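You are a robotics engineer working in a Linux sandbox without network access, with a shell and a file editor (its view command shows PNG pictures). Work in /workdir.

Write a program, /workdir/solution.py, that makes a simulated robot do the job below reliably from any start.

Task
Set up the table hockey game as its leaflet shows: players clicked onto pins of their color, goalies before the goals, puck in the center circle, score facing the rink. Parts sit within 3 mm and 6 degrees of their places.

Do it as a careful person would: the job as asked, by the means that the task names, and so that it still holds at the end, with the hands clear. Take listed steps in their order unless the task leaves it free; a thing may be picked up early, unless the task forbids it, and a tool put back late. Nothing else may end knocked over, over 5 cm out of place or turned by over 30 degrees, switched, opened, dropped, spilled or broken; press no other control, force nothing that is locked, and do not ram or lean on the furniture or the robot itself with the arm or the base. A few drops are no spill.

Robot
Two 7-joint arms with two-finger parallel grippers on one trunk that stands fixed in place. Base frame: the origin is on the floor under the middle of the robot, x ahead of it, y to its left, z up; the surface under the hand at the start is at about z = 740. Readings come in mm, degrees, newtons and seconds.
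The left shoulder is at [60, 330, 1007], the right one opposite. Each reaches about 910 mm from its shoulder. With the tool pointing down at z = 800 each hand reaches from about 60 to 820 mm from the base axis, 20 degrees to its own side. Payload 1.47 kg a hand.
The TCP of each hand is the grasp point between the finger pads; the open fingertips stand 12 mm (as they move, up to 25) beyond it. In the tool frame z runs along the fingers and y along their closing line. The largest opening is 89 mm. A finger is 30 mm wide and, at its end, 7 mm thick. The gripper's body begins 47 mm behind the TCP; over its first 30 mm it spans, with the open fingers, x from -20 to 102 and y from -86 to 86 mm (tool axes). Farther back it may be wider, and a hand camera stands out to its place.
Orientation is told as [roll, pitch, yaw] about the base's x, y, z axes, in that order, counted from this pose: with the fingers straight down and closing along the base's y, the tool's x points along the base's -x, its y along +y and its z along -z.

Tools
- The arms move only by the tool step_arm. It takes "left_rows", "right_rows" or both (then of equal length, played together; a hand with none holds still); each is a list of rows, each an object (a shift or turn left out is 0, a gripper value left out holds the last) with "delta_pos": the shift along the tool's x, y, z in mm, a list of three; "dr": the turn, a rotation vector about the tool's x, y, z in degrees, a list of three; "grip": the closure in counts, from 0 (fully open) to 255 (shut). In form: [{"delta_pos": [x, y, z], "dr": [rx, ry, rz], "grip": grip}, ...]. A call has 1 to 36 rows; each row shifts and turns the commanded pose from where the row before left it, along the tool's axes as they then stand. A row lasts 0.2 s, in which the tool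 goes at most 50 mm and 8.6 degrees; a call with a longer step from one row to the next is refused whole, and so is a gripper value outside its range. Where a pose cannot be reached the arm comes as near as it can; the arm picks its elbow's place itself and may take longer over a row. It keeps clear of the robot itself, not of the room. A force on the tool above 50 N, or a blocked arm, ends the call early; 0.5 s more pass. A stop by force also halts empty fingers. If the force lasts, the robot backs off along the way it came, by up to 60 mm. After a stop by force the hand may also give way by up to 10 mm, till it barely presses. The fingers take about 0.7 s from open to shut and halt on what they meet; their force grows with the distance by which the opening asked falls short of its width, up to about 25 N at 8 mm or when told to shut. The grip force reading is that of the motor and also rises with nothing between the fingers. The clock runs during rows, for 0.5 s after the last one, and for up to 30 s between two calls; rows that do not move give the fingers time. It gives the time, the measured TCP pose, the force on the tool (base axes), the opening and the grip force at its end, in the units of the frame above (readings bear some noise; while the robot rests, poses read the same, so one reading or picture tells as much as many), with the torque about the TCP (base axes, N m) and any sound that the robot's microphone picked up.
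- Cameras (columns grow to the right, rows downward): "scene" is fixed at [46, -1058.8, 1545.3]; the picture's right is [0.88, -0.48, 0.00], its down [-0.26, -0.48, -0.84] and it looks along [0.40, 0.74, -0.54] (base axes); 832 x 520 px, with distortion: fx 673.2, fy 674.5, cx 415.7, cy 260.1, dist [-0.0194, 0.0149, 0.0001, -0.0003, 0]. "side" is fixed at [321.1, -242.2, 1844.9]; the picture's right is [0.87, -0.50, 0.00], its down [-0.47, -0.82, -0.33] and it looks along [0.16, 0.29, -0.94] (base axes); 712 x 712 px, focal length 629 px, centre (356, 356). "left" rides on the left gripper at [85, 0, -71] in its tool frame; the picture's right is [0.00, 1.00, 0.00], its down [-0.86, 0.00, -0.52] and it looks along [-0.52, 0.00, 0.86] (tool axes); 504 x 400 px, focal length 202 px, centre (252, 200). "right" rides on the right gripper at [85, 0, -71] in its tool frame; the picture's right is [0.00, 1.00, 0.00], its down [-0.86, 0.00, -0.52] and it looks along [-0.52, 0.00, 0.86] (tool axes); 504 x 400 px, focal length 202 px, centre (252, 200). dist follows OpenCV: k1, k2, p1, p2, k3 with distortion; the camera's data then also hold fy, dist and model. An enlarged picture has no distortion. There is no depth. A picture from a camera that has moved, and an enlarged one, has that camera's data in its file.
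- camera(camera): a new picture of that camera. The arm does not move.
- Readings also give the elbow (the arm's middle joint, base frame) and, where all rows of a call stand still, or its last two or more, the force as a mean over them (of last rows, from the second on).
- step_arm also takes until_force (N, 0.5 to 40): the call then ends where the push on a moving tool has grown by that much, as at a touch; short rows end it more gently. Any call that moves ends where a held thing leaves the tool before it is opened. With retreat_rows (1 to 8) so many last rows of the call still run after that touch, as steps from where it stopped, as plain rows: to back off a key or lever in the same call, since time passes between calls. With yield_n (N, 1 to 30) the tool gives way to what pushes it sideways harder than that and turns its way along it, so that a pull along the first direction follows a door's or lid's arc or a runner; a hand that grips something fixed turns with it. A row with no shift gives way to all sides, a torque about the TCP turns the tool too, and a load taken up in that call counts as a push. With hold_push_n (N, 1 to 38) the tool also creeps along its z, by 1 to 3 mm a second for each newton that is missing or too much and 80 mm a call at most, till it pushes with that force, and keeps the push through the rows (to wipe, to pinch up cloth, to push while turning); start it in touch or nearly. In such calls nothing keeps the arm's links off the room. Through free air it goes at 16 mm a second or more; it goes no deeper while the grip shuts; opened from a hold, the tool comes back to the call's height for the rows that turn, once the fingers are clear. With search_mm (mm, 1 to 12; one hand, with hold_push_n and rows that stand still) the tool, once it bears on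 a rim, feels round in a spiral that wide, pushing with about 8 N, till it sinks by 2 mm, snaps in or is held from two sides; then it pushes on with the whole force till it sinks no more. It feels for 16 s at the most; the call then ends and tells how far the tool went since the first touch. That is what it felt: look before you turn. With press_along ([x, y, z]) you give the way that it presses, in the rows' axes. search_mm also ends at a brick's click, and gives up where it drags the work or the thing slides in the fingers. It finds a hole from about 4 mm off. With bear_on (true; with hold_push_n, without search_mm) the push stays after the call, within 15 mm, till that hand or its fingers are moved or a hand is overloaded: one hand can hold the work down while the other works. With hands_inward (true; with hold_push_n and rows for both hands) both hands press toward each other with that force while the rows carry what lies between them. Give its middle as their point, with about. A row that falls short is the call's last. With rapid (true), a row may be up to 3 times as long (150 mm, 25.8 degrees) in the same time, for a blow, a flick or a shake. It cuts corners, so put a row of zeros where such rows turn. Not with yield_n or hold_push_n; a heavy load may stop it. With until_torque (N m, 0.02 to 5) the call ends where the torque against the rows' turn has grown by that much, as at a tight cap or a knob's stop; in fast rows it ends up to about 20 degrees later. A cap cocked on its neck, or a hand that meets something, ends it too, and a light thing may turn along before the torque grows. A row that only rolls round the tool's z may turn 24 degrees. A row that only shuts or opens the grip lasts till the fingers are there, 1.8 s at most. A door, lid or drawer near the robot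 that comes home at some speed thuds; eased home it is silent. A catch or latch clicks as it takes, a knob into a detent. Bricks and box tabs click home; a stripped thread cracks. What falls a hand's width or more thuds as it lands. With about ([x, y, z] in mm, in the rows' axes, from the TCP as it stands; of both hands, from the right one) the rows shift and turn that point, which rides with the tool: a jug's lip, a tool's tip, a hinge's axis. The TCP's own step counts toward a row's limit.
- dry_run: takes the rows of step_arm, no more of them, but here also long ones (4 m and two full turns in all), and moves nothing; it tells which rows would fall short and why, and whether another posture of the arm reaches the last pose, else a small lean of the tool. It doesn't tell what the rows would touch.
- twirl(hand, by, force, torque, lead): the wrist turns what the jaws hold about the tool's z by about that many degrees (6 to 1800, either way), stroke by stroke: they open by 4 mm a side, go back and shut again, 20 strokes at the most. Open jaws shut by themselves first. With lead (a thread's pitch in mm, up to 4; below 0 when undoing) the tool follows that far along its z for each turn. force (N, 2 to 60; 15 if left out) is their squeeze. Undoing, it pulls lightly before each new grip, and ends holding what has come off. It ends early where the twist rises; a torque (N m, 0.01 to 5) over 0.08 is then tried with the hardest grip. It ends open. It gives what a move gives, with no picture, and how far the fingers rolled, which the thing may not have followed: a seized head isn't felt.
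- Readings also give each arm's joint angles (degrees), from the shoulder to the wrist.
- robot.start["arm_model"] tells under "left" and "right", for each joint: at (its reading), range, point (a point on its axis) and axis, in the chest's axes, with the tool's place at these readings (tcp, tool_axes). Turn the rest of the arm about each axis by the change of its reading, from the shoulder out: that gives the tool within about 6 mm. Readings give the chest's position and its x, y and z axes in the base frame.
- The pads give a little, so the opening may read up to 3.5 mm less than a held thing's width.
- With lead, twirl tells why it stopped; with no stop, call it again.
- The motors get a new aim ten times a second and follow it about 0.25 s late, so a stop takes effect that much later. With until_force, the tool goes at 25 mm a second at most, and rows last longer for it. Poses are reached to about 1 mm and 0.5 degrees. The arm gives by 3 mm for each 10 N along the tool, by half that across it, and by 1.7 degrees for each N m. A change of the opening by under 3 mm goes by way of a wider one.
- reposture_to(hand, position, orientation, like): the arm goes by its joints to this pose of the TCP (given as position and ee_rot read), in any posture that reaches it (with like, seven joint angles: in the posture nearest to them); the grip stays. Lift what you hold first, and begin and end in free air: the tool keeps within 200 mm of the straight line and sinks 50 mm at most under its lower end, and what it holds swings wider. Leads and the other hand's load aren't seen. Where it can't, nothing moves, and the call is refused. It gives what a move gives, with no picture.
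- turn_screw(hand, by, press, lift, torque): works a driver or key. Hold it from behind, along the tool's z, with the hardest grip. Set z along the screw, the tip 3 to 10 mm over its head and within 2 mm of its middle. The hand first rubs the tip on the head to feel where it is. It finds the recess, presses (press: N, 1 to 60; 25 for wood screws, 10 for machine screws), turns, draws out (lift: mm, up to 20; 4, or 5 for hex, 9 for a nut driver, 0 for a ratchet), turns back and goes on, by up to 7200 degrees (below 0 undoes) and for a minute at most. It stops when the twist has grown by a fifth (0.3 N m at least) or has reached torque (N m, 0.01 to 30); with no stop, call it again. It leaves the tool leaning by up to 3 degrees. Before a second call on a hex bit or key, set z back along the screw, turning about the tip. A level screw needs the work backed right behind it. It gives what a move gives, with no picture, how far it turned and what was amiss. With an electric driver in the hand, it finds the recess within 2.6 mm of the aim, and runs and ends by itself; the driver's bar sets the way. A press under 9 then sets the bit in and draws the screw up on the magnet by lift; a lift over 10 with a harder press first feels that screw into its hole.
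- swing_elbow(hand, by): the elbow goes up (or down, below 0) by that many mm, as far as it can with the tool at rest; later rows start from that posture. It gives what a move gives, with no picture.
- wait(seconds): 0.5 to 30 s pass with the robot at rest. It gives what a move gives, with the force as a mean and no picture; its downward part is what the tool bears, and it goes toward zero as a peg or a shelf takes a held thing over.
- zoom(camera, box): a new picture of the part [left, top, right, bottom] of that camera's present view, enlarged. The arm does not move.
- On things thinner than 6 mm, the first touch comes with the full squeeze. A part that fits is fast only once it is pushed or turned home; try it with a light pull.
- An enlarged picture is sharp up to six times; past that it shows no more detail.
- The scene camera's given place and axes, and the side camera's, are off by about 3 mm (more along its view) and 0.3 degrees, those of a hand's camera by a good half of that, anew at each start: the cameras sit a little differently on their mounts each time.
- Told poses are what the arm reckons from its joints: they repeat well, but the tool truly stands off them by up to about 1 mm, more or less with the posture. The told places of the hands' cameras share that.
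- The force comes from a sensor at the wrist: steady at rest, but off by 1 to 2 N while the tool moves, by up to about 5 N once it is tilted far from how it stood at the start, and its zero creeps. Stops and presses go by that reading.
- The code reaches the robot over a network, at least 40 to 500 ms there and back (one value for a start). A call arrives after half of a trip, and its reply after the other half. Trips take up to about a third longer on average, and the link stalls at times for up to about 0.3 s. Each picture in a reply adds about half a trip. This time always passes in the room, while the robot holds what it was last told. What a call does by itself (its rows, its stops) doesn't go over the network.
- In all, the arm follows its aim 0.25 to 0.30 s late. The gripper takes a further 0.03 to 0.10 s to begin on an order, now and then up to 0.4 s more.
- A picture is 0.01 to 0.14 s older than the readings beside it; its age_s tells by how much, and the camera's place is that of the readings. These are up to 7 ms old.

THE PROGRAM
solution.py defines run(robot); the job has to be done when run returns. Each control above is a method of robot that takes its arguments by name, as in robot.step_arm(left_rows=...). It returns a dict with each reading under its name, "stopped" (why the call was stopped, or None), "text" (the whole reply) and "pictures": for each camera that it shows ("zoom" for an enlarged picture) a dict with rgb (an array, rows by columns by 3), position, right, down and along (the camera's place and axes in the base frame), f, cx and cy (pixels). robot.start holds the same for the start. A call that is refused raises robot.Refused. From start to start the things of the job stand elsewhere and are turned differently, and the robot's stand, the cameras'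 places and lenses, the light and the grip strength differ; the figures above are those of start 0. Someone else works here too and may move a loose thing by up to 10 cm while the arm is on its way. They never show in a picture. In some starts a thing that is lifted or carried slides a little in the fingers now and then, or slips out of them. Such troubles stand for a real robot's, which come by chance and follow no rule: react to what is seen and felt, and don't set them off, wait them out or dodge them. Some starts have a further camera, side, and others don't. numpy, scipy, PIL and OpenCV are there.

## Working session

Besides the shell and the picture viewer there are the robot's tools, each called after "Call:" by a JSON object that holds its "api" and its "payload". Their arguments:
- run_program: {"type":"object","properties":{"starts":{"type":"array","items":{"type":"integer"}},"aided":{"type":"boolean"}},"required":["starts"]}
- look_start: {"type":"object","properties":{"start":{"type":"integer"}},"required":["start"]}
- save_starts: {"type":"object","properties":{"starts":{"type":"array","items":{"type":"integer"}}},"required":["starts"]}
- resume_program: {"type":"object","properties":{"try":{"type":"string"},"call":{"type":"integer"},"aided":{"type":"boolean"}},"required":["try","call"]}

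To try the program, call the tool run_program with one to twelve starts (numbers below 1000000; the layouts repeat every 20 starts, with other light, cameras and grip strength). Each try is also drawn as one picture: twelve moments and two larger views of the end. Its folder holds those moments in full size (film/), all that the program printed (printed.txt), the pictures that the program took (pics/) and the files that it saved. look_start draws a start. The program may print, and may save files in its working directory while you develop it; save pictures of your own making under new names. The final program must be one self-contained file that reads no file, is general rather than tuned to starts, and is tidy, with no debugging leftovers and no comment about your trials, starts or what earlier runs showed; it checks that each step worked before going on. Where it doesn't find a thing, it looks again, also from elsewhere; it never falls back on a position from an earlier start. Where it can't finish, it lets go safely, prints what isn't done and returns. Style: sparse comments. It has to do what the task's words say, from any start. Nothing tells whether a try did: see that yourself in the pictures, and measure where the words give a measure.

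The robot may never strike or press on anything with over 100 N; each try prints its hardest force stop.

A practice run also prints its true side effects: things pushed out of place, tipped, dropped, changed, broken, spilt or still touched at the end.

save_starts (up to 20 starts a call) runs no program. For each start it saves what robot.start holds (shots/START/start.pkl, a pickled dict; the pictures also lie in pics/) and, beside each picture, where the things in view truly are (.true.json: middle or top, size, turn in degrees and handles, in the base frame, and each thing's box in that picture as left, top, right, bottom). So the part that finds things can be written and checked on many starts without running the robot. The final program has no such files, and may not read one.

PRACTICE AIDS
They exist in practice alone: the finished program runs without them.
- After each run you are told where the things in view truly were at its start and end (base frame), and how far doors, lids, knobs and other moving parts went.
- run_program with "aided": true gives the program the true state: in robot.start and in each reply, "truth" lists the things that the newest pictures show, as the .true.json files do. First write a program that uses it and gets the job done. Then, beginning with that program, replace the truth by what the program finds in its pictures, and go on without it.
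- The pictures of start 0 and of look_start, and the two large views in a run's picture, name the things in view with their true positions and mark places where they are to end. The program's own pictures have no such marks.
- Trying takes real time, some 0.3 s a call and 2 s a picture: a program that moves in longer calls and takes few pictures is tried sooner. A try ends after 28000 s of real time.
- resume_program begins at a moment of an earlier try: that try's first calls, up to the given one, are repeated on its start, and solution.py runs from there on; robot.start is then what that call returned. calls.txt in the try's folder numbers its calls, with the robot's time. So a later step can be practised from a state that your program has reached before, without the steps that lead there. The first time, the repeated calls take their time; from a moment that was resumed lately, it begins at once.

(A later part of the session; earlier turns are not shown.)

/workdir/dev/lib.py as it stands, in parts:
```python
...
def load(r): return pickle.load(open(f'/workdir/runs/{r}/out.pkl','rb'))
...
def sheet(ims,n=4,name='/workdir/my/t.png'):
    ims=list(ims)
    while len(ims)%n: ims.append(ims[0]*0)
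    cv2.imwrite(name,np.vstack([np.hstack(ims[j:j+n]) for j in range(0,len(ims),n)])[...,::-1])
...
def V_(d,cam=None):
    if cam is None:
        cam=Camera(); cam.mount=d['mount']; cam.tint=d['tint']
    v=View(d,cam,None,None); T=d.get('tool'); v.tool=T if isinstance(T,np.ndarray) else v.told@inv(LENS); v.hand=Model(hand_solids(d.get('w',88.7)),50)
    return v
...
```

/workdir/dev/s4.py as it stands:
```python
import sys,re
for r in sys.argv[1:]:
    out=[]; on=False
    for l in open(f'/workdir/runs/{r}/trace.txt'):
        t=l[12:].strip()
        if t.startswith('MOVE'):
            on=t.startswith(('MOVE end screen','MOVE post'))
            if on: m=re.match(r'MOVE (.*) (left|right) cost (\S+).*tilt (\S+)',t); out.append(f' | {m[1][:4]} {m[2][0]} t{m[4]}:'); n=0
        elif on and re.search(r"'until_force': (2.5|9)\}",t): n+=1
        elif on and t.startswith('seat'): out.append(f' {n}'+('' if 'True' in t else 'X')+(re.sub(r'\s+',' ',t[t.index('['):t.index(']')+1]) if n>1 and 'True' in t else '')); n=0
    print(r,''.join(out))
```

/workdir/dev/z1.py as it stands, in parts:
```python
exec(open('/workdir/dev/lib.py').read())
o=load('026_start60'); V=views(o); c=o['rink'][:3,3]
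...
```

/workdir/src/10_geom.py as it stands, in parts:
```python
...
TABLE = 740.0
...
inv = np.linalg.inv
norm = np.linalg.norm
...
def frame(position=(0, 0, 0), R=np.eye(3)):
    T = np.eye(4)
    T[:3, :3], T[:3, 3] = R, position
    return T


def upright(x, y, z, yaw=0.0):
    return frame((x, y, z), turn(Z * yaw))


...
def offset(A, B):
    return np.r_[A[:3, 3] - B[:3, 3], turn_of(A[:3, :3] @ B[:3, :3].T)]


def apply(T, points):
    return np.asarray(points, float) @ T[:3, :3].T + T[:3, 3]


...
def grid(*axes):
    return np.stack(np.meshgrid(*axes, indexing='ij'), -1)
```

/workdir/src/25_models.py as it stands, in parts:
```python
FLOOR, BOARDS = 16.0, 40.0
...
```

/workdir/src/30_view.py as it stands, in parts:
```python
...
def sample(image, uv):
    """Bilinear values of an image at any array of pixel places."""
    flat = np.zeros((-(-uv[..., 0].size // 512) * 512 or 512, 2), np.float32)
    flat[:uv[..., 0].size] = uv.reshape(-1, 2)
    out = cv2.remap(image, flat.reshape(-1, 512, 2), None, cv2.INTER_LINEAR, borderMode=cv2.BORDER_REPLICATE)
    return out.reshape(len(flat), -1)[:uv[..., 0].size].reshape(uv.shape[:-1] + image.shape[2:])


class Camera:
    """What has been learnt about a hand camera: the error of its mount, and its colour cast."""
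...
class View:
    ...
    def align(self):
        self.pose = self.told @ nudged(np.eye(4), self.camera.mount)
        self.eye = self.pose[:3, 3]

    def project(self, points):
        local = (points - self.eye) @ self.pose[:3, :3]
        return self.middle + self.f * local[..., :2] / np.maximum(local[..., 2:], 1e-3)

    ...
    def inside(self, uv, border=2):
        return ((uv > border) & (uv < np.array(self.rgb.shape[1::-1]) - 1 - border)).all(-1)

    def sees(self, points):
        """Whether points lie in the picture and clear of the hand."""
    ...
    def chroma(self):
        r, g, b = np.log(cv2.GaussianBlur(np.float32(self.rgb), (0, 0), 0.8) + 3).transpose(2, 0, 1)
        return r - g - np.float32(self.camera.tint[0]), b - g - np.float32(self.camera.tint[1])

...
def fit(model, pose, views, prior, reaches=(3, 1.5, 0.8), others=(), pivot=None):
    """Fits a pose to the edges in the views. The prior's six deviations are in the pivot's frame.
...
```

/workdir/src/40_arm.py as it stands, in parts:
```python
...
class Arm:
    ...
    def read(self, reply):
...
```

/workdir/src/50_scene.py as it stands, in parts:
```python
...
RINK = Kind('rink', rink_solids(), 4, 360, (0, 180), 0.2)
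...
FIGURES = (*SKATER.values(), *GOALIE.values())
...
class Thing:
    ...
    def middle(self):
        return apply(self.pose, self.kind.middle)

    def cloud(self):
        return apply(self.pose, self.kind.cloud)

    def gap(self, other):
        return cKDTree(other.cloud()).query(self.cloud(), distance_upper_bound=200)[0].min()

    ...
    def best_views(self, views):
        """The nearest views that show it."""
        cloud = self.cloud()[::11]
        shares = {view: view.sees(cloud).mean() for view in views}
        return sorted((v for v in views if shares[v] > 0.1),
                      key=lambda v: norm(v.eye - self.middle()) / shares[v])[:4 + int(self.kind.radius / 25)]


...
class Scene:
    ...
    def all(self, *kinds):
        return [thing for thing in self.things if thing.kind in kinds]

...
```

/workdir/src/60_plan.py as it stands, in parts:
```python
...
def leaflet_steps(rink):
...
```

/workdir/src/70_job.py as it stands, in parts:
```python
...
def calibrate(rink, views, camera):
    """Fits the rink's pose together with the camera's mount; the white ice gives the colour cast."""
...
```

Call:
{"api": "run_program", "payload": {"starts": [100,101,102,103,104,105,106,107,108,109]}}

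```text
start 100: the program ran to its end; ended at 1840 s after 902 calls; force stops 0; side effects: none; picture: runs/029_start100/film.png
truly, at the start (base frame, mm): toy goal middle [736.0, 111.0, 759.0], turned 0.0 degrees; end screen middle [759.0, 397.0, 778.0], turned -91.0 degrees; scoreboard post middle [716.0, -378.0, 795.0], turned -105.0 degrees; toy goal middle [790.0, -249.0, 759.0], turned -77.0 degrees; end screen middle [709.0, 398.0, 778.0], turned -91.0 degrees; scoreboard post middle [730.0, -324.0, 795.0], turned -105.0 degrees; toy scoreboard middle [557.0, -328.0, 763.0], turned 1.0 degrees; toy puck middle [506.0, 320.0, 745.0], turned 175.0 degrees; purple toy goalie middle [444.0, 345.0, 772.0], turned 48.0 degrees; purple toy skater middle [388.0, 254.0, 772.0], turned -99.0 degrees; purple toy skater middle [462.0, 413.0, 772.0], turned 41.0 degrees; purple toy skater middle [521.0, 434.0, 772.0], turned -60.0 degrees; purple toy skater middle [382.0, 203.0, 772.0], turned -98.0 degrees; purple toy skater middle [657.0, 347.0, 772.0], turned -170.0 degrees; orange toy goalie middle [731.0, -60.0, 772.0], turned -65.0 degrees; orange toy skater middle [391.0, -98.0, 772.0], turned -116.0 degrees
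truly, at the end (base frame, mm): toy goal middle [570.0, 197.0, 775.0], turned -90.0 degrees; end screen middle [570.0, -171.0, 799.0], turned -180.0 degrees; scoreboard post middle [686.0, -10.0, 810.0], turned 0.0 degrees; toy goal middle [570.0, -137.0, 775.0], turned 91.0 degrees; end screen middle [570.0, 231.0, 799.0], turned -180.0 degrees; scoreboard post middle [686.0, 70.0, 810.0], turned -30.0 degrees; toy scoreboard middle [687.0, 30.0, 867.0], turned -90.0 degrees; toy puck middle [570.0, 30.0, 761.0], turned 85.0 degrees; purple toy goalie middle [566.0, 154.0, 788.0], turned -90.0 degrees; purple toy skater middle [508.0, 120.0, 788.0], turned -90.0 degrees; purple toy skater middle [566.0, 71.0, 788.0], turned -90.0 degrees; purple toy skater middle [624.0, 120.0, 788.0], turned -90.0 degrees; purple toy skater middle [640.0, -6.0, 788.0], turned -90.0 degrees; purple toy skater middle [492.0, -6.0, 788.0], turned -90.0 degrees; orange toy goalie middle [566.0, -98.0, 788.0], turned -90.0 degrees; orange toy skater middle [640.0, 62.0, 788.0], turned -90.0 degrees
Looking again: the end screen did not go into its place.
The game is set up.

start 101: the program ran to its end; ended at 1181 s after 494 calls; force stops 0; side effects: none; picture: runs/029_start101/film.png
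truly, at the start (base frame, mm): toy goal middle [454.0, 161.0, 759.0], turned -97.0 degrees; end screen middle [608.0, 241.0, 778.0], turned -85.0 degrees; scoreboard post middle [646.0, -468.0, 795.0], turned -123.0 degrees; toy goal middle [320.0, -517.0, 759.0], turned -119.0 degrees; end screen middle [558.0, 237.0, 778.0], turned -85.0 degrees; scoreboard post middle [677.0, -422.0, 795.0], turned -123.0 degrees; toy scoreboard middle [558.0, -437.0, 763.0], turned -76.0 degrees; toy puck middle [491.0, 256.0, 745.0], turned 79.0 degrees; purple toy goalie middle [298.0, 31.0, 772.0], turned 154.0 degrees; purple toy skater middle [440.0, 274.0, 772.0], turned -108.0 degrees; purple toy skater middle [690.0, 186.0, 772.0], turned -177.0 degrees; purple toy skater middle [389.0, 216.0, 772.0], turned -89.0 degrees; purple toy skater middle [340.0, 264.0, 772.0], turned 26.0 degrees; purple toy skater middle [324.0, 133.0, 772.0], turned -151.0 degrees; orange toy goalie middle [364.0, -406.0, 772.0], turned -94.0 degrees; orange toy skater middle [455.0, -388.0, 772.0], turned 70.0 degrees
truly, at the end (base frame, mm): toy goal middle [469.0, 47.0, 775.0], turned -90.0 degrees; end screen middle [468.0, 82.0, 799.0], turned -180.0 degrees; scoreboard post middle [585.0, -80.0, 810.0], turned 90.0 degrees; toy goal middle [469.0, -287.0, 775.0], turned 90.0 degrees; end screen middle [469.0, -321.0, 799.0], turned 0.0 degrees; scoreboard post middle [585.0, -160.0, 810.0], turned 90.0 degrees; toy scoreboard middle [585.0, -120.0, 867.0], turned -90.0 degrees; toy puck middle [469.0, -121.0, 761.0], turned 110.0 degrees; purple toy goalie middle [465.0, 4.0, 788.0], turned -91.0 degrees; purple toy skater middle [539.0, -156.0, 788.0], turned -90.0 degrees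; purple toy skater middle [465.0, -79.0, 788.0], turned -90.0 degrees; purple toy skater middle [523.0, -30.0, 788.0], turned -90.0 degrees; purple toy skater middle [391.0, -156.0, 788.0], turned -90.0 degrees; purple toy skater middle [407.0, -30.0, 788.0], turned -90.0 degrees; orange toy goalie middle [465.0, -248.0, 788.0], turned -90.0 degrees; orange toy skater middle [391.0, -88.0, 788.0], turned -90.0 degrees
Looking again: the goal could not be gripped.
The game is set up.

start 102: the program ran to its end; ended at 937 s after 415 calls; force stops 0; side effects: none; picture: runs/029_start102/film.png
truly, at the start (base frame, mm): toy goal middle [342.0, 322.0, 759.0], turned 178.0 degrees; end screen middle [551.0, 372.0, 778.0], turned -90.0 degrees; scoreboard post middle [495.0, -278.0, 795.0], turned -88.0 degrees; toy goal middle [233.0, -194.0, 759.0], turned 158.0 degrees; end screen middle [501.0, 372.0, 778.0], turned -90.0 degrees; scoreboard post middle [492.0, -222.0, 795.0], turned -88.0 degrees; toy scoreboard middle [567.0, -302.0, 763.0], turned 98.0 degrees; toy puck middle [439.0, 479.0, 745.0], turned 146.0 degrees; purple toy goalie middle [243.0, 44.0, 772.0], turned -147.0 degrees; purple toy skater middle [298.0, 424.0, 772.0], turned 122.0 degrees; purple toy skater middle [499.0, 485.0, 772.0], turned 15.0 degrees; purple toy skater middle [246.0, 298.0, 772.0], turned -93.0 degrees; purple toy skater middle [646.0, 321.0, 772.0], turned 53.0 degrees; purple toy skater middle [251.0, 239.0, 772.0], turned -66.0 degrees; orange toy goalie middle [317.0, -270.0, 772.0], turned 132.0 degrees; orange toy skater middle [655.0, -227.0, 772.0], turned -3.0 degrees
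truly, at the end (base frame, mm): toy goal middle [420.0, 197.0, 775.0], turned -90.0 degrees; end screen middle [419.0, 232.0, 799.0], turned 0.0 degrees; scoreboard post middle [536.0, 70.0, 810.0], turned 90.0 degrees; toy goal middle [420.0, -137.0, 775.0], turned 90.0 degrees; end screen middle [420.0, -171.0, 799.0], turned -180.0 degrees; scoreboard post middle [536.0, -10.0, 810.0], turned 91.0 degrees; toy scoreboard middle [536.0, 30.0, 867.0], turned -90.0 degrees; toy puck middle [420.0, 30.0, 761.0], turned 146.0 degrees; purple toy goalie middle [416.0, 154.0, 788.0], turned -89.0 degrees; purple toy skater middle [342.0, -6.0, 788.0], turned -89.0 degrees; purple toy skater middle [474.0, 120.0, 788.0], turned -90.0 degrees; purple toy skater middle [490.0, -6.0, 788.0], turned -90.0 degrees; purple toy skater middle [358.0, 120.0, 788.0], turned -90.0 degrees; purple toy skater middle [416.0, 71.0, 788.0], turned -90.0 degrees; orange toy goalie middle [416.0, -98.0, 788.0], turned -90.0 degrees; orange toy skater middle [416.0, -15.0, 788.0], turned -90.0 degrees
The game is set up.

start 103: the program ran to its end; ended at 1099 s after 454 calls; force stops 0; side effects: none; picture: runs/029_start103/film.png
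truly, at the start (base frame, mm): toy goal middle [517.0, 208.0, 759.0], turned -138.0 degrees; end screen middle [655.0, 195.0, 778.0], turned -96.0 degrees; scoreboard post middle [655.0, -483.0, 795.0], turned -90.0 degrees; toy goal middle [554.0, -519.0, 759.0], turned 172.0 degrees; end screen middle [605.0, 200.0, 778.0], turned -96.0 degrees; scoreboard post middle [655.0, -427.0, 795.0], turned -90.0 degrees; toy scoreboard middle [805.0, -378.0, 763.0], turned -14.0 degrees; toy puck middle [803.0, 190.0, 745.0], turned 138.0 degrees; purple toy goalie middle [627.0, 304.0, 772.0], turned -6.0 degrees; purple toy skater middle [814.0, 276.0, 772.0], turned -159.0 degrees; purple toy skater middle [348.0, 9.0, 772.0], turned -73.0 degrees; purple toy skater middle [351.0, 79.0, 772.0], turned 161.0 degrees; purple toy skater middle [444.0, 279.0, 772.0], turned 58.0 degrees; purple toy skater middle [337.0, 276.0, 772.0], turned 144.0 degrees; orange toy goalie middle [709.0, -358.0, 772.0], turned 145.0 degrees; orange toy skater middle [497.0, -375.0, 772.0], turned 124.0 degrees
truly, at the end (base frame, mm): toy goal middle [520.0, 47.0, 775.0], turned -90.0 degrees; end screen middle [520.0, 82.0, 799.0], turned 180.0 degrees; scoreboard post middle [636.0, -80.0, 810.0], turned 93.0 degrees; toy goal middle [520.0, -287.0, 775.0], turned 90.0 degrees; end screen middle [520.0, -321.0, 799.0], turned 0.0 degrees; scoreboard post middle [636.0, -160.0, 810.0], turned 90.0 degrees; toy scoreboard middle [636.0, -120.0, 867.0], turned -90.0 degrees; toy puck middle [520.0, -120.0, 761.0], turned 48.0 degrees; purple toy goalie middle [516.0, 4.0, 788.0], turned -90.0 degrees; purple toy skater middle [458.0, -30.0, 788.0], turned -88.0 degrees; purple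 toy skater middle [590.0, -156.0, 788.0], turned -90.0 degrees; purple toy skater middle [516.0, -79.0, 788.0], turned -89.0 degrees; purple toy skater middle [574.0, -30.0, 788.0], turned -90.0 degrees; purple toy skater middle [442.0, -156.0, 788.0], turned -90.0 degrees; orange toy goalie middle [516.0, -248.0, 788.0], turned -90.0 degrees; orange toy skater middle [574.0, -214.0, 788.0], turned -90.0 degrees
The game is set up.

start 104: the program ran to its end; ended at 988 s after 431 calls; force stops 0; side effects: none; picture: runs/029_start104/film.png
truly, at the start (base frame, mm): toy goal middle [683.0, 110.0, 759.0], turned 131.0 degrees; end screen middle [573.0, 145.0, 778.0], turned -90.0 degrees; scoreboard post middle [579.0, -514.0, 795.0], turned -98.0 degrees; toy goal middle [739.0, -443.0, 759.0], turned 107.0 degrees; end screen middle [523.0, 145.0, 778.0], turned -90.0 degrees; scoreboard post middle [587.0, -459.0, 795.0], turned -98.0 degrees; toy scoreboard middle [689.0, -550.0, 763.0], turned -160.0 degrees; toy puck middle [341.0, 90.0, 745.0], turned -23.0 degrees; purple toy goalie middle [427.0, 208.0, 772.0], turned 32.0 degrees; purple toy skater middle [628.0, 184.0, 772.0], turned 21.0 degrees; purple toy skater middle [792.0, 157.0, 772.0], turned -10.0 degrees; purple toy skater middle [400.0, 83.0, 772.0], turned 83.0 degrees; purple toy skater middle [291.0, 130.0, 772.0], turned 15.0 degrees; purple toy skater middle [372.0, 186.0, 772.0], turned -3.0 degrees; orange toy goalie middle [346.0, -502.0, 772.0], turned 169.0 degrees; orange toy skater middle [560.0, -610.0, 772.0], turned 109.0 degrees
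truly, at the end (base frame, mm): toy goal middle [469.0, -3.0, 775.0], turned -90.0 degrees; end screen middle [468.0, 31.0, 799.0], turned -180.0 degrees; scoreboard post middle [586.0, -130.0, 810.0], turned 90.0 degrees; toy goal middle [471.0, -337.0, 775.0], turned 91.0 degrees; end screen middle [470.0, -372.0, 799.0], turned 0.0 degrees; scoreboard post middle [586.0, -210.0, 810.0], turned 90.0 degrees; toy scoreboard middle [586.0, -170.0, 867.0], turned -90.0 degrees; toy puck middle [470.0, -171.0, 761.0], turned -113.0 degrees; purple toy goalie middle [465.0, -47.0, 788.0], turned -89.0 degrees; purple toy skater middle [408.0, -81.0, 788.0], turned -90.0 degrees; purple toy skater middle [392.0, -207.0, 788.0], turned -89.0 degrees; purple toy skater middle [524.0, -80.0, 788.0], turned -89.0 degrees; purple toy skater middle [466.0, -129.0, 788.0], turned -90.0 degrees; purple toy skater middle [540.0, -206.0, 788.0], turned -90.0 degrees; orange toy goalie middle [466.0, -298.0, 788.0], turned -90.0 degrees; orange toy skater middle [392.0, -139.0, 788.0], turned -90.0 degrees
The game is set up.

start 105: the program ran to its end; ended at 875 s after 419 calls; force stops 0; side effects: none; picture: runs/029_start105/film.png
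truly, at the start (base frame, mm): toy goal middle [310.0, 310.0, 759.0], turned 163.0 degrees; end screen middle [625.0, 366.0, 778.0], turned -74.0 degrees; scoreboard post middle [555.0, -333.0, 795.0], turned -90.0 degrees; toy goal middle [493.0, -345.0, 759.0], turned -14.0 degrees; end screen middle [577.0, 352.0, 778.0], turned -74.0 degrees; scoreboard post middle [555.0, -277.0, 795.0], turned -90.0 degrees; toy scoreboard middle [395.0, -413.0, 763.0], turned -4.0 degrees; toy puck middle [480.0, 279.0, 745.0], turned 146.0 degrees; purple toy goalie middle [584.0, 183.0, 772.0], turned -66.0 degrees; purple toy skater middle [379.0, 420.0, 772.0], turned -93.0 degrees; purple toy skater middle [241.0, 349.0, 772.0], turned 119.0 degrees; purple toy skater middle [240.0, 429.0, 772.0], turned 129.0 degrees; purple toy skater middle [240.0, 54.0, 772.0], turned -23.0 degrees; purple toy skater middle [225.0, 200.0, 772.0], turned -42.0 degrees; orange toy goalie middle [610.0, -408.0, 772.0], turned -131.0 degrees; orange toy skater middle [435.0, -236.0, 772.0], turned -158.0 degrees
truly, at the end (base frame, mm): toy goal middle [418.0, 197.0, 775.0], turned -90.0 degrees; end screen middle [418.0, 231.0, 799.0], turned 0.0 degrees; scoreboard post middle [535.0, 70.0, 810.0], turned 90.0 degrees; toy goal middle [420.0, -137.0, 775.0], turned 90.0 degrees; end screen middle [419.0, -172.0, 799.0], turned -180.0 degrees; scoreboard post middle [536.0, -10.0, 810.0], turned 90.0 degrees; toy scoreboard middle [535.0, 31.0, 867.0], turned -90.0 degrees; toy puck middle [419.0, 29.0, 761.0], turned 116.0 degrees; purple toy goalie middle [415.0, 154.0, 788.0], turned -91.0 degrees; purple toy skater middle [357.0, 119.0, 788.0], turned -90.0 degrees; purple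 toy skater middle [341.0, -7.0, 788.0], turned -89.0 degrees; purple toy skater middle [489.0, -6.0, 788.0], turned -90.0 degrees; purple toy skater middle [473.0, 120.0, 788.0], turned -90.0 degrees; purple toy skater middle [415.0, 71.0, 788.0], turned -89.0 degrees; orange toy goalie middle [416.0, -98.0, 788.0], turned -90.0 degrees; orange toy skater middle [358.0, -65.0, 788.0], turned -90.0 degrees
The game is set up.

start 106: the program ran to its end; ended at 866 s after 413 calls; force stops 0; side effects: none; picture: runs/029_start106/film.png
truly, at the start (base frame, mm): toy goal middle [529.0, 418.0, 759.0], turned 96.0 degrees; end screen middle [633.0, 297.0, 778.0], turned -90.0 degrees; scoreboard post middle [674.0, -402.0, 795.0], turned -79.0 degrees; toy goal middle [504.0, -379.0, 759.0], turned -112.0 degrees; end screen middle [583.0, 297.0, 778.0], turned -90.0 degrees; scoreboard post middle [663.0, -347.0, 795.0], turned -79.0 degrees; toy scoreboard middle [596.0, -356.0, 763.0], turned 90.0 degrees; toy puck middle [716.0, 287.0, 745.0], turned -168.0 degrees; purple toy goalie middle [430.0, 224.0, 772.0], turned 88.0 degrees; purple toy skater middle [759.0, 206.0, 772.0], turned 61.0 degrees; purple toy skater middle [438.0, 354.0, 772.0], turned -3.0 degrees; purple toy skater middle [489.0, 261.0, 772.0], turned 169.0 degrees; purple toy skater middle [386.0, 357.0, 772.0], turned -137.0 degrees; purple toy skater middle [348.0, 109.0, 772.0], turned -74.0 degrees; orange toy goalie middle [373.0, -289.0, 772.0], turned -31.0 degrees; orange toy skater middle [335.0, -393.0, 772.0], turned 74.0 degrees
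truly, at the end (base frame, mm): toy goal middle [519.0, 147.0, 775.0], turned -90.0 degrees; end screen middle [519.0, 181.0, 799.0], turned 0.0 degrees; scoreboard post middle [636.0, 20.0, 810.0], turned 91.0 degrees; toy goal middle [519.0, -188.0, 775.0], turned 90.0 degrees; end screen middle [520.0, -222.0, 799.0], turned 0.0 degrees; scoreboard post middle [636.0, -60.0, 810.0], turned 91.0 degrees; toy scoreboard middle [636.0, -20.0, 867.0], turned -90.0 degrees; toy puck middle [519.0, -20.0, 761.0], turned -137.0 degrees; purple toy goalie middle [515.0, 103.0, 788.0], turned -89.0 degrees; purple toy skater middle [442.0, -57.0, 788.0], turned -90.0 degrees; purple toy skater middle [516.0, 21.0, 788.0], turned -89.0 degrees; purple toy skater middle [573.0, 70.0, 788.0], turned -90.0 degrees; purple toy skater middle [590.0, -56.0, 788.0], turned -90.0 degrees; purple toy skater middle [457.0, 70.0, 788.0], turned -90.0 degrees; orange toy goalie middle [516.0, -148.0, 788.0], turned -90.0 degrees; orange toy skater middle [441.0, 12.0, 788.0], turned -91.0 degrees
The game is set up.

start 107: the program ran to its end; ended at 969 s after 451 calls; force stops 0; side effects: none; picture: runs/029_start107/film.png
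truly, at the start (base frame, mm): toy goal middle [763.0, 241.0, 759.0], turned -16.0 degrees; end screen middle [677.0, 206.0, 778.0], turned -75.0 degrees; scoreboard post middle [771.0, -479.0, 795.0], turned -121.0 degrees; toy goal middle [494.0, -394.0, 759.0], turned 127.0 degrees; end screen middle [629.0, 194.0, 778.0], turned -75.0 degrees; scoreboard post middle [799.0, -431.0, 795.0], turned -121.0 degrees; toy scoreboard middle [591.0, -420.0, 763.0], turned -77.0 degrees; toy puck middle [425.0, 268.0, 745.0], turned -24.0 degrees; purple toy goalie middle [478.0, 262.0, 772.0], turned -43.0 degrees; purple toy skater middle [530.0, 196.0, 772.0], turned 162.0 degrees; purple toy skater middle [536.0, 136.0, 772.0], turned 156.0 degrees; purple toy skater middle [473.0, 141.0, 772.0], turned 111.0 degrees; purple toy skater middle [406.0, 54.0, 772.0], turned 150.0 degrees; purple toy skater middle [454.0, 207.0, 772.0], turned 106.0 degrees; orange toy goalie middle [653.0, -504.0, 772.0], turned 107.0 degrees; orange toy skater middle [733.0, -196.0, 772.0], turned -73.0 degrees
truly, at the end (base frame, mm): toy goal middle [570.0, 47.0, 775.0], turned -90.0 degrees; end screen middle [569.0, -321.0, 799.0], turned 0.0 degrees; scoreboard post middle [686.0, -80.0, 810.0], turned 179.0 degrees; toy goal middle [570.0, -287.0, 775.0], turned 90.0 degrees; end screen middle [570.0, 81.0, 799.0], turned -180.0 degrees; scoreboard post middle [686.0, -160.0, 810.0], turned -180.0 degrees; toy scoreboard middle [686.0, -120.0, 867.0], turned -90.0 degrees; toy puck middle [570.0, -121.0, 761.0], turned 5.0 degrees; purple toy goalie middle [566.0, 4.0, 788.0], turned -90.0 degrees; purple toy skater middle [624.0, -30.0, 788.0], turned -90.0 degrees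; purple toy skater middle [508.0, -30.0, 788.0], turned -89.0 degrees; purple toy skater middle [492.0, -156.0, 788.0], turned -90.0 degrees; purple toy skater middle [566.0, -79.0, 788.0], turned -90.0 degrees; purple toy skater middle [640.0, -156.0, 788.0], turned -90.0 degrees; orange toy goalie middle [566.0, -248.0, 788.0], turned -90.0 degrees; orange toy skater middle [624.0, -214.0, 788.0], turned -90.0 degrees
Looking again: the goal is not where it was.
The game is set up.

start 108: the program ran to its end; ended at 1032 s after 462 calls; force stops 0; side effects: none; picture: runs/029_start108/film.png
truly, at the start (base frame, mm): toy goal middle [598.0, 157.0, 759.0], turned -122.0 degrees; end screen middle [729.0, 183.0, 778.0], turned -97.0 degrees; scoreboard post middle [719.0, -490.0, 795.0], turned -89.0 degrees; toy goal middle [825.0, -470.0, 759.0], turned -19.0 degrees; end screen middle [679.0, 189.0, 778.0], turned -97.0 degrees; scoreboard post middle [718.0, -434.0, 795.0], turned -89.0 degrees; toy scoreboard middle [653.0, -514.0, 763.0], turned 102.0 degrees; toy puck middle [514.0, 234.0, 745.0], turned -97.0 degrees; purple toy goalie middle [582.0, 266.0, 772.0], turned -154.0 degrees; purple toy skater middle [371.0, 255.0, 772.0], turned 160.0 degrees; purple toy skater middle [399.0, 91.0, 772.0], turned 153.0 degrees; purple toy skater middle [471.0, 81.0, 772.0], turned -14.0 degrees; purple toy skater middle [436.0, 173.0, 772.0], turned 25.0 degrees; purple toy skater middle [429.0, 225.0, 772.0], turned 78.0 degrees; orange toy goalie middle [418.0, -589.0, 772.0], turned 136.0 degrees; orange toy skater middle [440.0, -438.0, 772.0], turned -145.0 degrees
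truly, at the end (base frame, mm): toy goal middle [570.0, -3.0, 775.0], turned -90.0 degrees; end screen middle [569.0, -371.0, 799.0], turned 0.0 degrees; scoreboard post middle [686.0, -130.0, 810.0], turned 89.0 degrees; toy goal middle [570.0, -337.0, 775.0], turned 90.0 degrees; end screen middle [570.0, 32.0, 799.0], turned 180.0 degrees; scoreboard post middle [686.0, -210.0, 810.0], turned 90.0 degrees; toy scoreboard middle [686.0, -170.0, 867.0], turned -90.0 degrees; toy puck middle [569.0, -169.0, 761.0], turned 173.0 degrees; purple toy goalie middle [566.0, -46.0, 788.0], turned -90.0 degrees; purple toy skater middle [508.0, -80.0, 788.0], turned -90.0 degrees; purple toy skater middle [624.0, -80.0, 788.0], turned -90.0 degrees; purple toy skater middle [640.0, -206.0, 788.0], turned -90.0 degrees; purple toy skater middle [492.0, -206.0, 788.0], turned -89.0 degrees; purple toy skater middle [566.0, -129.0, 788.0], turned -90.0 degrees; orange toy goalie middle [566.0, -298.0, 788.0], turned -90.0 degrees; orange toy skater middle [508.0, -264.0, 788.0], turned -90.0 degrees
Looking again: the goal could not be gripped.
The game is set up.

start 109: the program ran to its end; ended at 883 s after 421 calls; force stops 0; side effects: none; picture: runs/029_start109/film.png
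truly, at the start (base frame, mm): toy goal middle [402.0, 361.0, 759.0], turned 84.0 degrees; end screen middle [555.0, 365.0, 778.0], turned -90.0 degrees; scoreboard post middle [555.0, -333.0, 795.0], turned -90.0 degrees; toy goal middle [660.0, -209.0, 759.0], turned 98.0 degrees; end screen middle [505.0, 365.0, 778.0], turned -90.0 degrees; scoreboard post middle [555.0, -277.0, 795.0], turned -90.0 degrees; toy scoreboard middle [495.0, -330.0, 763.0], turned 82.0 degrees; toy puck middle [351.0, 281.0, 745.0], turned 162.0 degrees; purple toy goalie middle [237.0, 82.0, 772.0], turned -22.0 degrees; purple toy skater middle [288.0, 405.0, 772.0], turned -140.0 degrees; purple toy skater middle [696.0, 319.0, 772.0], turned 169.0 degrees; purple toy skater middle [310.0, 340.0, 772.0], turned 121.0 degrees; purple toy skater middle [360.0, 415.0, 772.0], turned 108.0 degrees; purple toy skater middle [229.0, 441.0, 772.0], turned -119.0 degrees; orange toy goalie middle [335.0, -333.0, 772.0], turned 111.0 degrees; orange toy skater middle [426.0, -391.0, 772.0], turned 140.0 degrees
truly, at the end (base frame, mm): toy goal middle [419.0, 197.0, 775.0], turned -90.0 degrees; end screen middle [419.0, 231.0, 799.0], turned 0.0 degrees; scoreboard post middle [536.0, 70.0, 810.0], turned 91.0 degrees; toy goal middle [420.0, -138.0, 775.0], turned 90.0 degrees; end screen middle [420.0, -172.0, 799.0], turned -180.0 degrees; scoreboard post middle [536.0, -10.0, 810.0], turned 90.0 degrees; toy scoreboard middle [536.0, 30.0, 867.0], turned -90.0 degrees; toy puck middle [419.0, 29.0, 761.0], turned 134.0 degrees; purple toy goalie middle [415.0, 153.0, 788.0], turned -89.0 degrees; purple toy skater middle [416.0, 70.0, 788.0], turned -89.0 degrees; purple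 toy skater middle [490.0, -7.0, 788.0], turned -89.0 degrees; purple toy skater middle [473.0, 119.0, 788.0], turned -90.0 degrees; purple toy skater middle [342.0, -7.0, 788.0], turned -90.0 degrees; purple toy skater middle [357.0, 119.0, 788.0], turned -90.0 degrees; orange toy goalie middle [416.0, -99.0, 788.0], turned -90.0 degrees; orange toy skater middle [474.0, -65.0, 788.0], turned -90.0 degrees
Looking again: the puck could not be gripped.
The game is set up.
```

```bash
cd /workdir; cp solution.py dev/solution_029.py; ls runs/029_start100 runs/029_start100/pics | head -20; ls runs/029_start100/pics | wc -l; ls runs/029_start100/pics | tail -4; cat runs/029_start100/pics/$(ls runs/029_start100/pics | grep zoom.json | tail -1); sed -n 330,350p runs/029_start100/calls.txt | cut -c1-200
```

```text
runs/029_start100:
calls.txt
film
film.png
pics
printed.txt
solution.py

runs/029_start100/pics:
000_left.json
000_left.png
000_right.json
000_right.png
000_scene.json
000_scene.png
000_side.json
000_side.png
009_zoom.json
009_zoom.png
011_zoom.json
278
961_zoom.json
961_zoom.png
962_zoom.json
962_zoom.png
{"position": [550.3, 24.7, 1120.8], "right": [-0.9852, -0.1716, 0.0014], "down": [-0.1462, 0.8432, 0.5174], "along": [-0.0899, 0.5096, -0.8557], "f": 403.0, "cx": 0.0, "cy": 400.0, "age_s": 0.078}330 764.3 s step_arm
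331 765.5 s step_arm
332 768.6 s step_arm
333 769.8 s step_arm
334 771.0 s step_arm
335 773.5 s step_arm
336 774.8 s step_arm
337 775.8 s step_arm
338 778.7 s step_arm
339 780.0 s step_arm
340 781.0 s step_arm
341 783.9 s step_arm
342 785.1 s step_arm
343 786.4 s step_arm
344 789.3 s step_arm
345 790.5 s step_arm
346 791.8 s step_arm
347 794.7 s step_arm
348 796.0 s step_arm
349 797.2 s step_arm
350 800.1 s step_arm
```

```bash
cd /workdir; export OMP_NUM_THREADS=1 OPENBLAS_NUM_THREADS=1; cat > dev/endcheck.py <<'E'
"""measures the twelve figures in the last pictures of unaided runs: endcheck.py run:cx:cy ..."""
exec(open('/workdir/dev/lib.py').read())
ims=[]
for arg in sys.argv[1:]:
    r,cx,cy=arg.split(':'); fs=sorted(glob.glob(f'/workdir/runs/{r}/pics/*_zoom.json'),key=lambda f:int(os.path.basename(f).split('_')[0]))[-12:]
    rink=upright(float(cx),float(cy),TABLE,-90); V=[]
    for part in (fs[:6],fs[6:]):
        cam=Camera(); W=[V_(dict(json.load(open(f)),rgb=cv2.imread(f[:-4]+'png')[...,::-1].copy()),cam) for f in part]
        seen=calibrate(rink,W,cam)
        for v in W: v.told=rink@inv(seen)@v.told; v.tool=rink@inv(seen)@v.tool; v.align()
        V+=W
    P=[Thing(p.kind,p.pose) for s in leaflet_steps(rink) for p in s]; out=[]
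    for t in P:
        if t.kind in FIGURES:
            T,sh=fit(t.kind.model,t.pose,t.best_views(V),(3,3,2,.3,.3,8),(4,2,1,.8),[(o.kind.model,o.pose) for o in P if o is not t and o.gap(t)<80])
            d=offset(T,t.pose); out.append((t.kind.name[0],norm(d[:2]),d[2],d[5],sh))
    A=np.array([o[1:] for o in out]); f=lambda B:f'xy<={B[:,0].max():.1f} dz {B[:,1].min():.1f}..{B[:,1].max():.1f} yaw<={abs(B[:,2]).max():.1f} share>={B[:,3].min():.2f}'
    print(r,'purple',f(A[:6]),'| orange',f(A[6:]),flush=True)
    v=max(V,key=lambda v:sum(v.sees(t.cloud()).mean() for t in P if 'orange' in t.kind.name)); im=np.ascontiguousarray(np.clip(v.rgb*1.15,0,255).astype('u1')); cv2.putText(im,r[9:],(6,26),0,.9,(0,255,0),2); ims.append(cv2.resize(im,(378,300),interpolation=cv2.INTER_AREA))
sheet(ims,5)
E
python3 dev/endcheck.py 029_start100:570:30 029_start101:469:-120 029_start102:420:30 029_start103:520:-120 029_start104:470:-170 029_start105:419:30 029_start106:519:-20 029_start107:570:-120 029_start108:570:-170 029_start109:420:30
```

```text
029_start100 purple xy<=1.3 dz 1.0..3.4 yaw<=1.5 share>=0.43 | orange xy<=0.6 dz 1.0..2.7 yaw<=1.7 share>=0.42
029_start101 purple xy<=1.2 dz 1.2..3.1 yaw<=0.9 share>=0.40 | orange xy<=0.4 dz 0.0..2.2 yaw<=1.9 share>=0.44
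029_start102 purple xy<=1.4 dz 0.3..2.0 yaw<=2.2 share>=0.39 | orange xy<=0.9 dz -0.1..0.6 yaw<=2.4 share>=0.37
029_start103 purple xy<=0.6 dz 0.9..2.0 yaw<=1.7 share>=0.44 | orange xy<=0.6 dz 0.8..1.5 yaw<=1.3 share>=0.44
029_start104 purple xy<=1.9 dz 1.0..3.5 yaw<=2.0 share>=0.30 | orange xy<=0.8 dz -0.2..2.8 yaw<=0.7 share>=0.32
029_start105 purple xy<=0.5 dz 0.3..1.1 yaw<=1.8 share>=0.47 | orange xy<=0.7 dz -0.1..0.6 yaw<=2.0 share>=0.51
029_start106 purple xy<=1.0 dz 0.9..3.6 yaw<=1.5 share>=0.48 | orange xy<=0.4 dz 0.1..2.9 yaw<=2.4 share>=0.46
029_start107 purple xy<=2.1 dz 0.2..6.5 yaw<=1.6 share>=0.30 | orange xy<=2.5 dz 2.0..4.6 yaw<=6.5 share>=0.24
029_start108 purple xy<=1.8 dz 0.8..4.4 yaw<=1.5 share>=0.40 | orange xy<=0.9 dz 0.6..3.6 yaw<=0.9 share>=0.46
029_start109 purple xy<=1.1 dz -1.2..1.3 yaw<=1.8 share>=0.33 | orange xy<=1.2 dz -0.4..0.6 yaw<=2.2 share>=0.29
```

View /workdir/my/t.png

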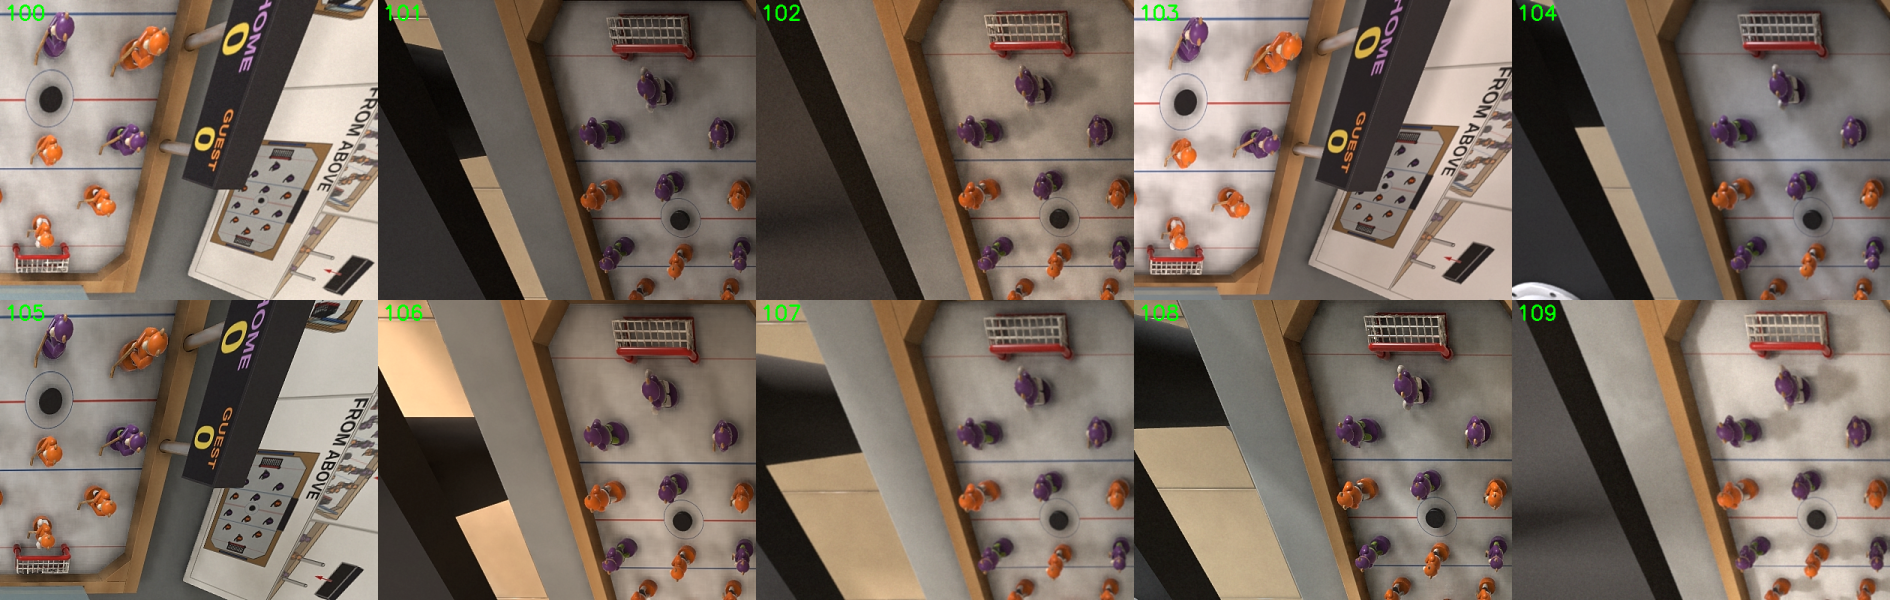

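```bash
cd /workdir; export OMP_NUM_THREADS=1 OPENBLAS_NUM_THREADS=1; cat > dev/endcheck2.py <<'E'
"""measures the orange figures in the close-ups of unaided runs: run:cx:cy ..."""
exec(open('/workdir/dev/lib.py').read())
for arg in sys.argv[1:]:
    r,cx,cy=arg.split(':'); fs=sorted(glob.glob(f'/workdir/runs/{r}/pics/*_zoom.json'),key=lambda f:int(os.path.basename(f).split('_')[0]))
    rink=upright(float(cx),float(cy),TABLE,-90); cam=Camera(); V=[]
    for f in fs[46:]:
        d=json.load(open(f))
        if d['position'][2]<1000: V.append(V_(dict(d,rgb=cv2.imread(f[:-4]+'png')[...,::-1].copy(),w=37),cam))
    ice=apply(rink,grid(np.arange(-170,171,10),np.arange(-85,86,10),[FLOOR]).reshape(-1,3))
    cam.tint=np.median(np.concatenate([sample(np.dstack(v.chroma()),v.project(ice[v.sees(ice)])) for v in V]),0)
    P=[Thing(p.kind,p.pose) for s in leaflet_steps(rink)[:4] for p in s]; line=''
    for t in P[8:14]:
        others=[(o.kind.model,o.pose) for o in P if o is not t and o.gap(t)<60]; best=(0,)
        for v in V:
            if v.inside(v.project(t.cloud())).all() and norm(v.eye-t.middle())<260:
                T,sh=fit(t.kind.model,t.pose,[v],(3,3,.3,.3,.3,8),(4,2,1,.8),others)
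                if sh>best[0]: best=(sh,T,v)
        sh,T,v=best; R,_=fit(RINK.model,rink,[v],(2,2,.4,0,0,.2),(3.5,1.5,.8),others+[(t.kind.model,T)],frame(T[:3,3]))
        d=offset(rink@inv(R)@T,t.pose); line+=f' {norm(d[:2]):.1f}mm/{d[5]:+.1f}({sh:.2f})'
    print(r[9:],line,flush=True)
E
python3 dev/endcheck2.py 029_start100:570:30 029_start101:469:-120 029_start102:420:30 029_start103:520:-120 029_start104:470:-170 029_start105:419:30 029_start106:519:-20 029_start107:570:-120 029_start108:570:-170 029_start109:420:30
```

```text
100  1.7mm/-0.8(0.51) 6.4mm/+0.2(0.83) 2.3mm/-1.0(0.72) 0.3mm/-0.5(0.74) 0.6mm/-1.2(0.72) 2.7mm/-1.0(0.73)
101  1.4mm/-1.1(0.49) 0.6mm/+0.4(0.61) 2.6mm/-0.9(0.64) 3.7mm/-0.1(0.61) 0.9mm/-1.1(0.73) 1.5mm/-1.3(0.75)
102  0.8mm/-1.0(0.69) 0.8mm/-1.2(0.72) 1.9mm/-1.3(0.76) 0.6mm/-1.5(0.74) 1.1mm/-0.7(0.67) 2.1mm/-1.9(0.75)
103  2.2mm/-0.8(0.44) 0.9mm/-0.3(0.53) 2.8mm/-0.7(0.61) 0.3mm/-1.1(0.77) 0.4mm/-1.6(0.56) 1.7mm/-1.5(0.75)
104  1.6mm/-0.4(0.51) 1.3mm/+0.7(0.64) 1.3mm/+0.3(0.57) 2.8mm/-0.4(0.69) 1.6mm/-1.2(0.61) 2.1mm/-1.3(0.71)
105  1.2mm/-1.1(0.72) 0.5mm/-1.6(0.76) 0.8mm/-0.3(0.55) 2.6mm/-0.4(0.75) 1.4mm/-0.7(0.65) 2.4mm/-1.4(0.78)
106  3.1mm/-0.2(0.50) 0.6mm/+0.9(0.91) 1.7mm/-2.1(0.76) 0.1mm/-1.2(0.76) 0.5mm/-0.6(0.62) 2.0mm/-2.4(0.79)
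107  0.2mm/-0.4(0.47) 1.5mm/-2.2(0.49) 1.4mm/-0.6(0.50) 2.3mm/+0.5(0.54) 0.4mm/-3.2(0.48) 1.9mm/-0.8(0.71)
108  0.9mm/-0.4(0.63) 0.6mm/+1.2(0.70) 1.2mm/+0.3(0.63) 2.0mm/+0.1(0.95) 0.3mm/-2.0(0.70) 0.6mm/-0.6(0.77)
109  1.2mm/-1.5(0.61) 0.2mm/-1.4(0.72) 2.1mm/-1.8(0.73) 1.7mm/-0.9(0.69) 2.8mm/-2.4(0.56) 2.3mm/-1.5(0.72)
```

```bash
cd /workdir; export OMP_NUM_THREADS=1; python3 - <<'E'
import json,glob,os,cv2,numpy as np
L=[l.split() for l in open('runs/029_start100/calls.txt') if l[0].isdigit()]
z=[(int(l[0]),float(l[1])) for l in L if l[3]=='zoom']
fs=sorted(glob.glob('runs/029_start100/pics/*_zoom.json'),key=lambda f:int(os.path.basename(f).split('_')[0]))
print(len(z),len(fs)); ims=[]
for (n,t),f in zip(z,fs):
    d=json.load(open(f))
    if n>290 and d['position'][2]<1100:
        print(n,t,d['position'],end=' | ')
        im=cv2.imread(f[:-4]+'png')[::-1,::-1].copy(); cv2.putText(im,str(n),(6,26),0,.9,(0,255,0),2); ims.append(cv2.resize(im,(378,300),interpolation=cv2.INTER_AREA))
ims=ims[:20]
while len(ims)%5: ims.append(ims[0]*0)
cv2.imwrite('my/t.png',np.vstack([np.hstack(ims[i:i+5]) for i in range(0,len(ims),5)]))
E
python3 dev/s4.py $(cd runs; ls -d 026_start* 027_start*) 2>&1 | cut -c1-200
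```

```text
135 135
291 670.8 [640.8, -96.2, 966.9] | 295 687.0 [432.9, 276.5, 908.0] | 302 706.8 [527.3, 103.5, 881.0] | 307 714.6 [526.2, 105.6, 922.4] | 309 723.1 [707.7, 313.3, 953.2] | 318 742.4 [655.3, 230.3, 934.9] | 370 833.7 [656.2, 232.4, 935.1] | 422 926.6 [656.8, 232.3, 935.4] | 474 1017.2 [656.9, 232.8, 935.3] | 526 1111.4 [706.1, 313.3, 911.4] | 531 1121.9 [707.1, 312.7, 953.9] | 543 1143.0 [760.8, 466.0, 967.3] | 552 1163.7 [639.7, -171.7, 948.7] | 605 1261.2 [640.1, -171.3, 947.9] | 616 1283.5 [639.6, -170.9, 988.6] | 618 1288.8 [710.9, 481.4, 955.0] | 627 1308.0 [657.2, 230.9, 934.7] | 679 1401.8 [657.3, 232.0, 935.1] | 731 1492.9 [656.9, 232.1, 934.6] | 783 1584.0 [656.8, 231.3, 934.9] | 827 1662.4 [655.4, 231.5, 975.0] | 831 1674.7 [700.1, -446.9, 989.8] | 840 1695.5 [757.1, -10.1, 972.2] | 845 1704.1 [759.7, -10.7, 1005.0] | 849 1720.2 [745.8, -375.8, 1000.9] | 858 1740.0 [739.8, 69.8, 981.8] | 864 1749.3 [740.7, 68.2, 1016.1] | 869 1766.5 [666.4, -329.7, 890.0] | 875 1779.8 [687.7, -79.0, 966.5] | 880 1789.6 [687.4, -79.6, 995.0] | 026_start60  | end  l t0: 2[-1.1 -0.2 -0.2] | end  l t10: 10[-2. -0.3 -0.2] | post r t10: 0 | post r t20: 0
026_start62  | end  l t0: 10[-1.8 -0.1 0.2] | end  l t0: 1 | post r t0: 1 | post r t0: 1
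026_start63  | end  l t0: 3[ 2. 0.2 -0.3] | end  r t20: 1 | post r t0: 1 | post r t0: 1
026_start64  | end  r t0: 1 | end  l t0: 3[ 1. -0.1 0.5] | post r t0: 1 | post r t0: 1
026_start65  | end  l t0: 1 | end  l t0: 1 | post r t0: 1 | post r t0: 1
026_start66  | end  l t0: 6[-1.4 0.8 0.5] | end  l t10: 10[-2.1 -0.5 -0.1] | post r t0: 0 | post r t0: 1
026_start68  | end  l t0: 3[ 1.8 0.2 -0.6] | end  r t0: 1 | end  l t0: 3[ 1.4 0.3 -0.4] | post r t0: 1 | post r t0: 1
026_start70  | end  l t0: 3[ 1.7 -0.4 -0.3] | end  r t10: 15X 1 | end  l t20: 2[-0.9 -0.3 0.5] | post r t20: 0 | post r t20: 0
026_start71  | end  l t0: 4[-0.2 0.8 0.3] | end  r t0: 1 | end  l t0: 2[-1.1 -0.1 0.4] | post r t0: 0 | post r t10: 0
026_start72  | end  l t0: 10[-1.6 -0.1 -0.2] | end  l t20: 2[-0.8 -0. -0.2] | post r t0: 1 | post r t0: 1
027_start61  | end  l t0: 12[-1.6 -0.7 0.2] | end  r t20: 15X 1 | post r t0: 1 | post r t0: 1
027_start67  | end  l t0: 2[-1.4 -0.3 0.4] | end  r t0: 1 | end  l t0: 2[-1.2 0.4 -0.1] | post r t10: 0 | post r t20: 0
027_start69  | end  l t0: 2[-1.4 0.1 -0.2] | end  l t0: 4[-1.6 0.4 0.2] | post r t0: 1 | post r t0: 1
027_start73  | end  l t0: 1 | end  r t0: 3[1.7 0.3 0.4] | post r t0: | post r t0: 1
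027_start74  | end  l t0: 15X 12[-1.2 -0.7 0.1] | end  l t30: 2[-1. -0.3 0.2] | post r t0: 1 | post r t0: 1
027_start75 
027_start76  | end  l t0: 1 | end  r t10: 2[-1.3 0.1 -0.4] | post r t0: 1 | post r t0: 1
027_start77  | end  l t0: 1 | end  l t0: 1 | post r t0: 1 | post r t0: 1
027_start78  | end  l t0: 1 | end  l t20: 2[-1.1 -0.5 -0.2] | post r t0: 1 | post r t0: 1
027_start79 
```

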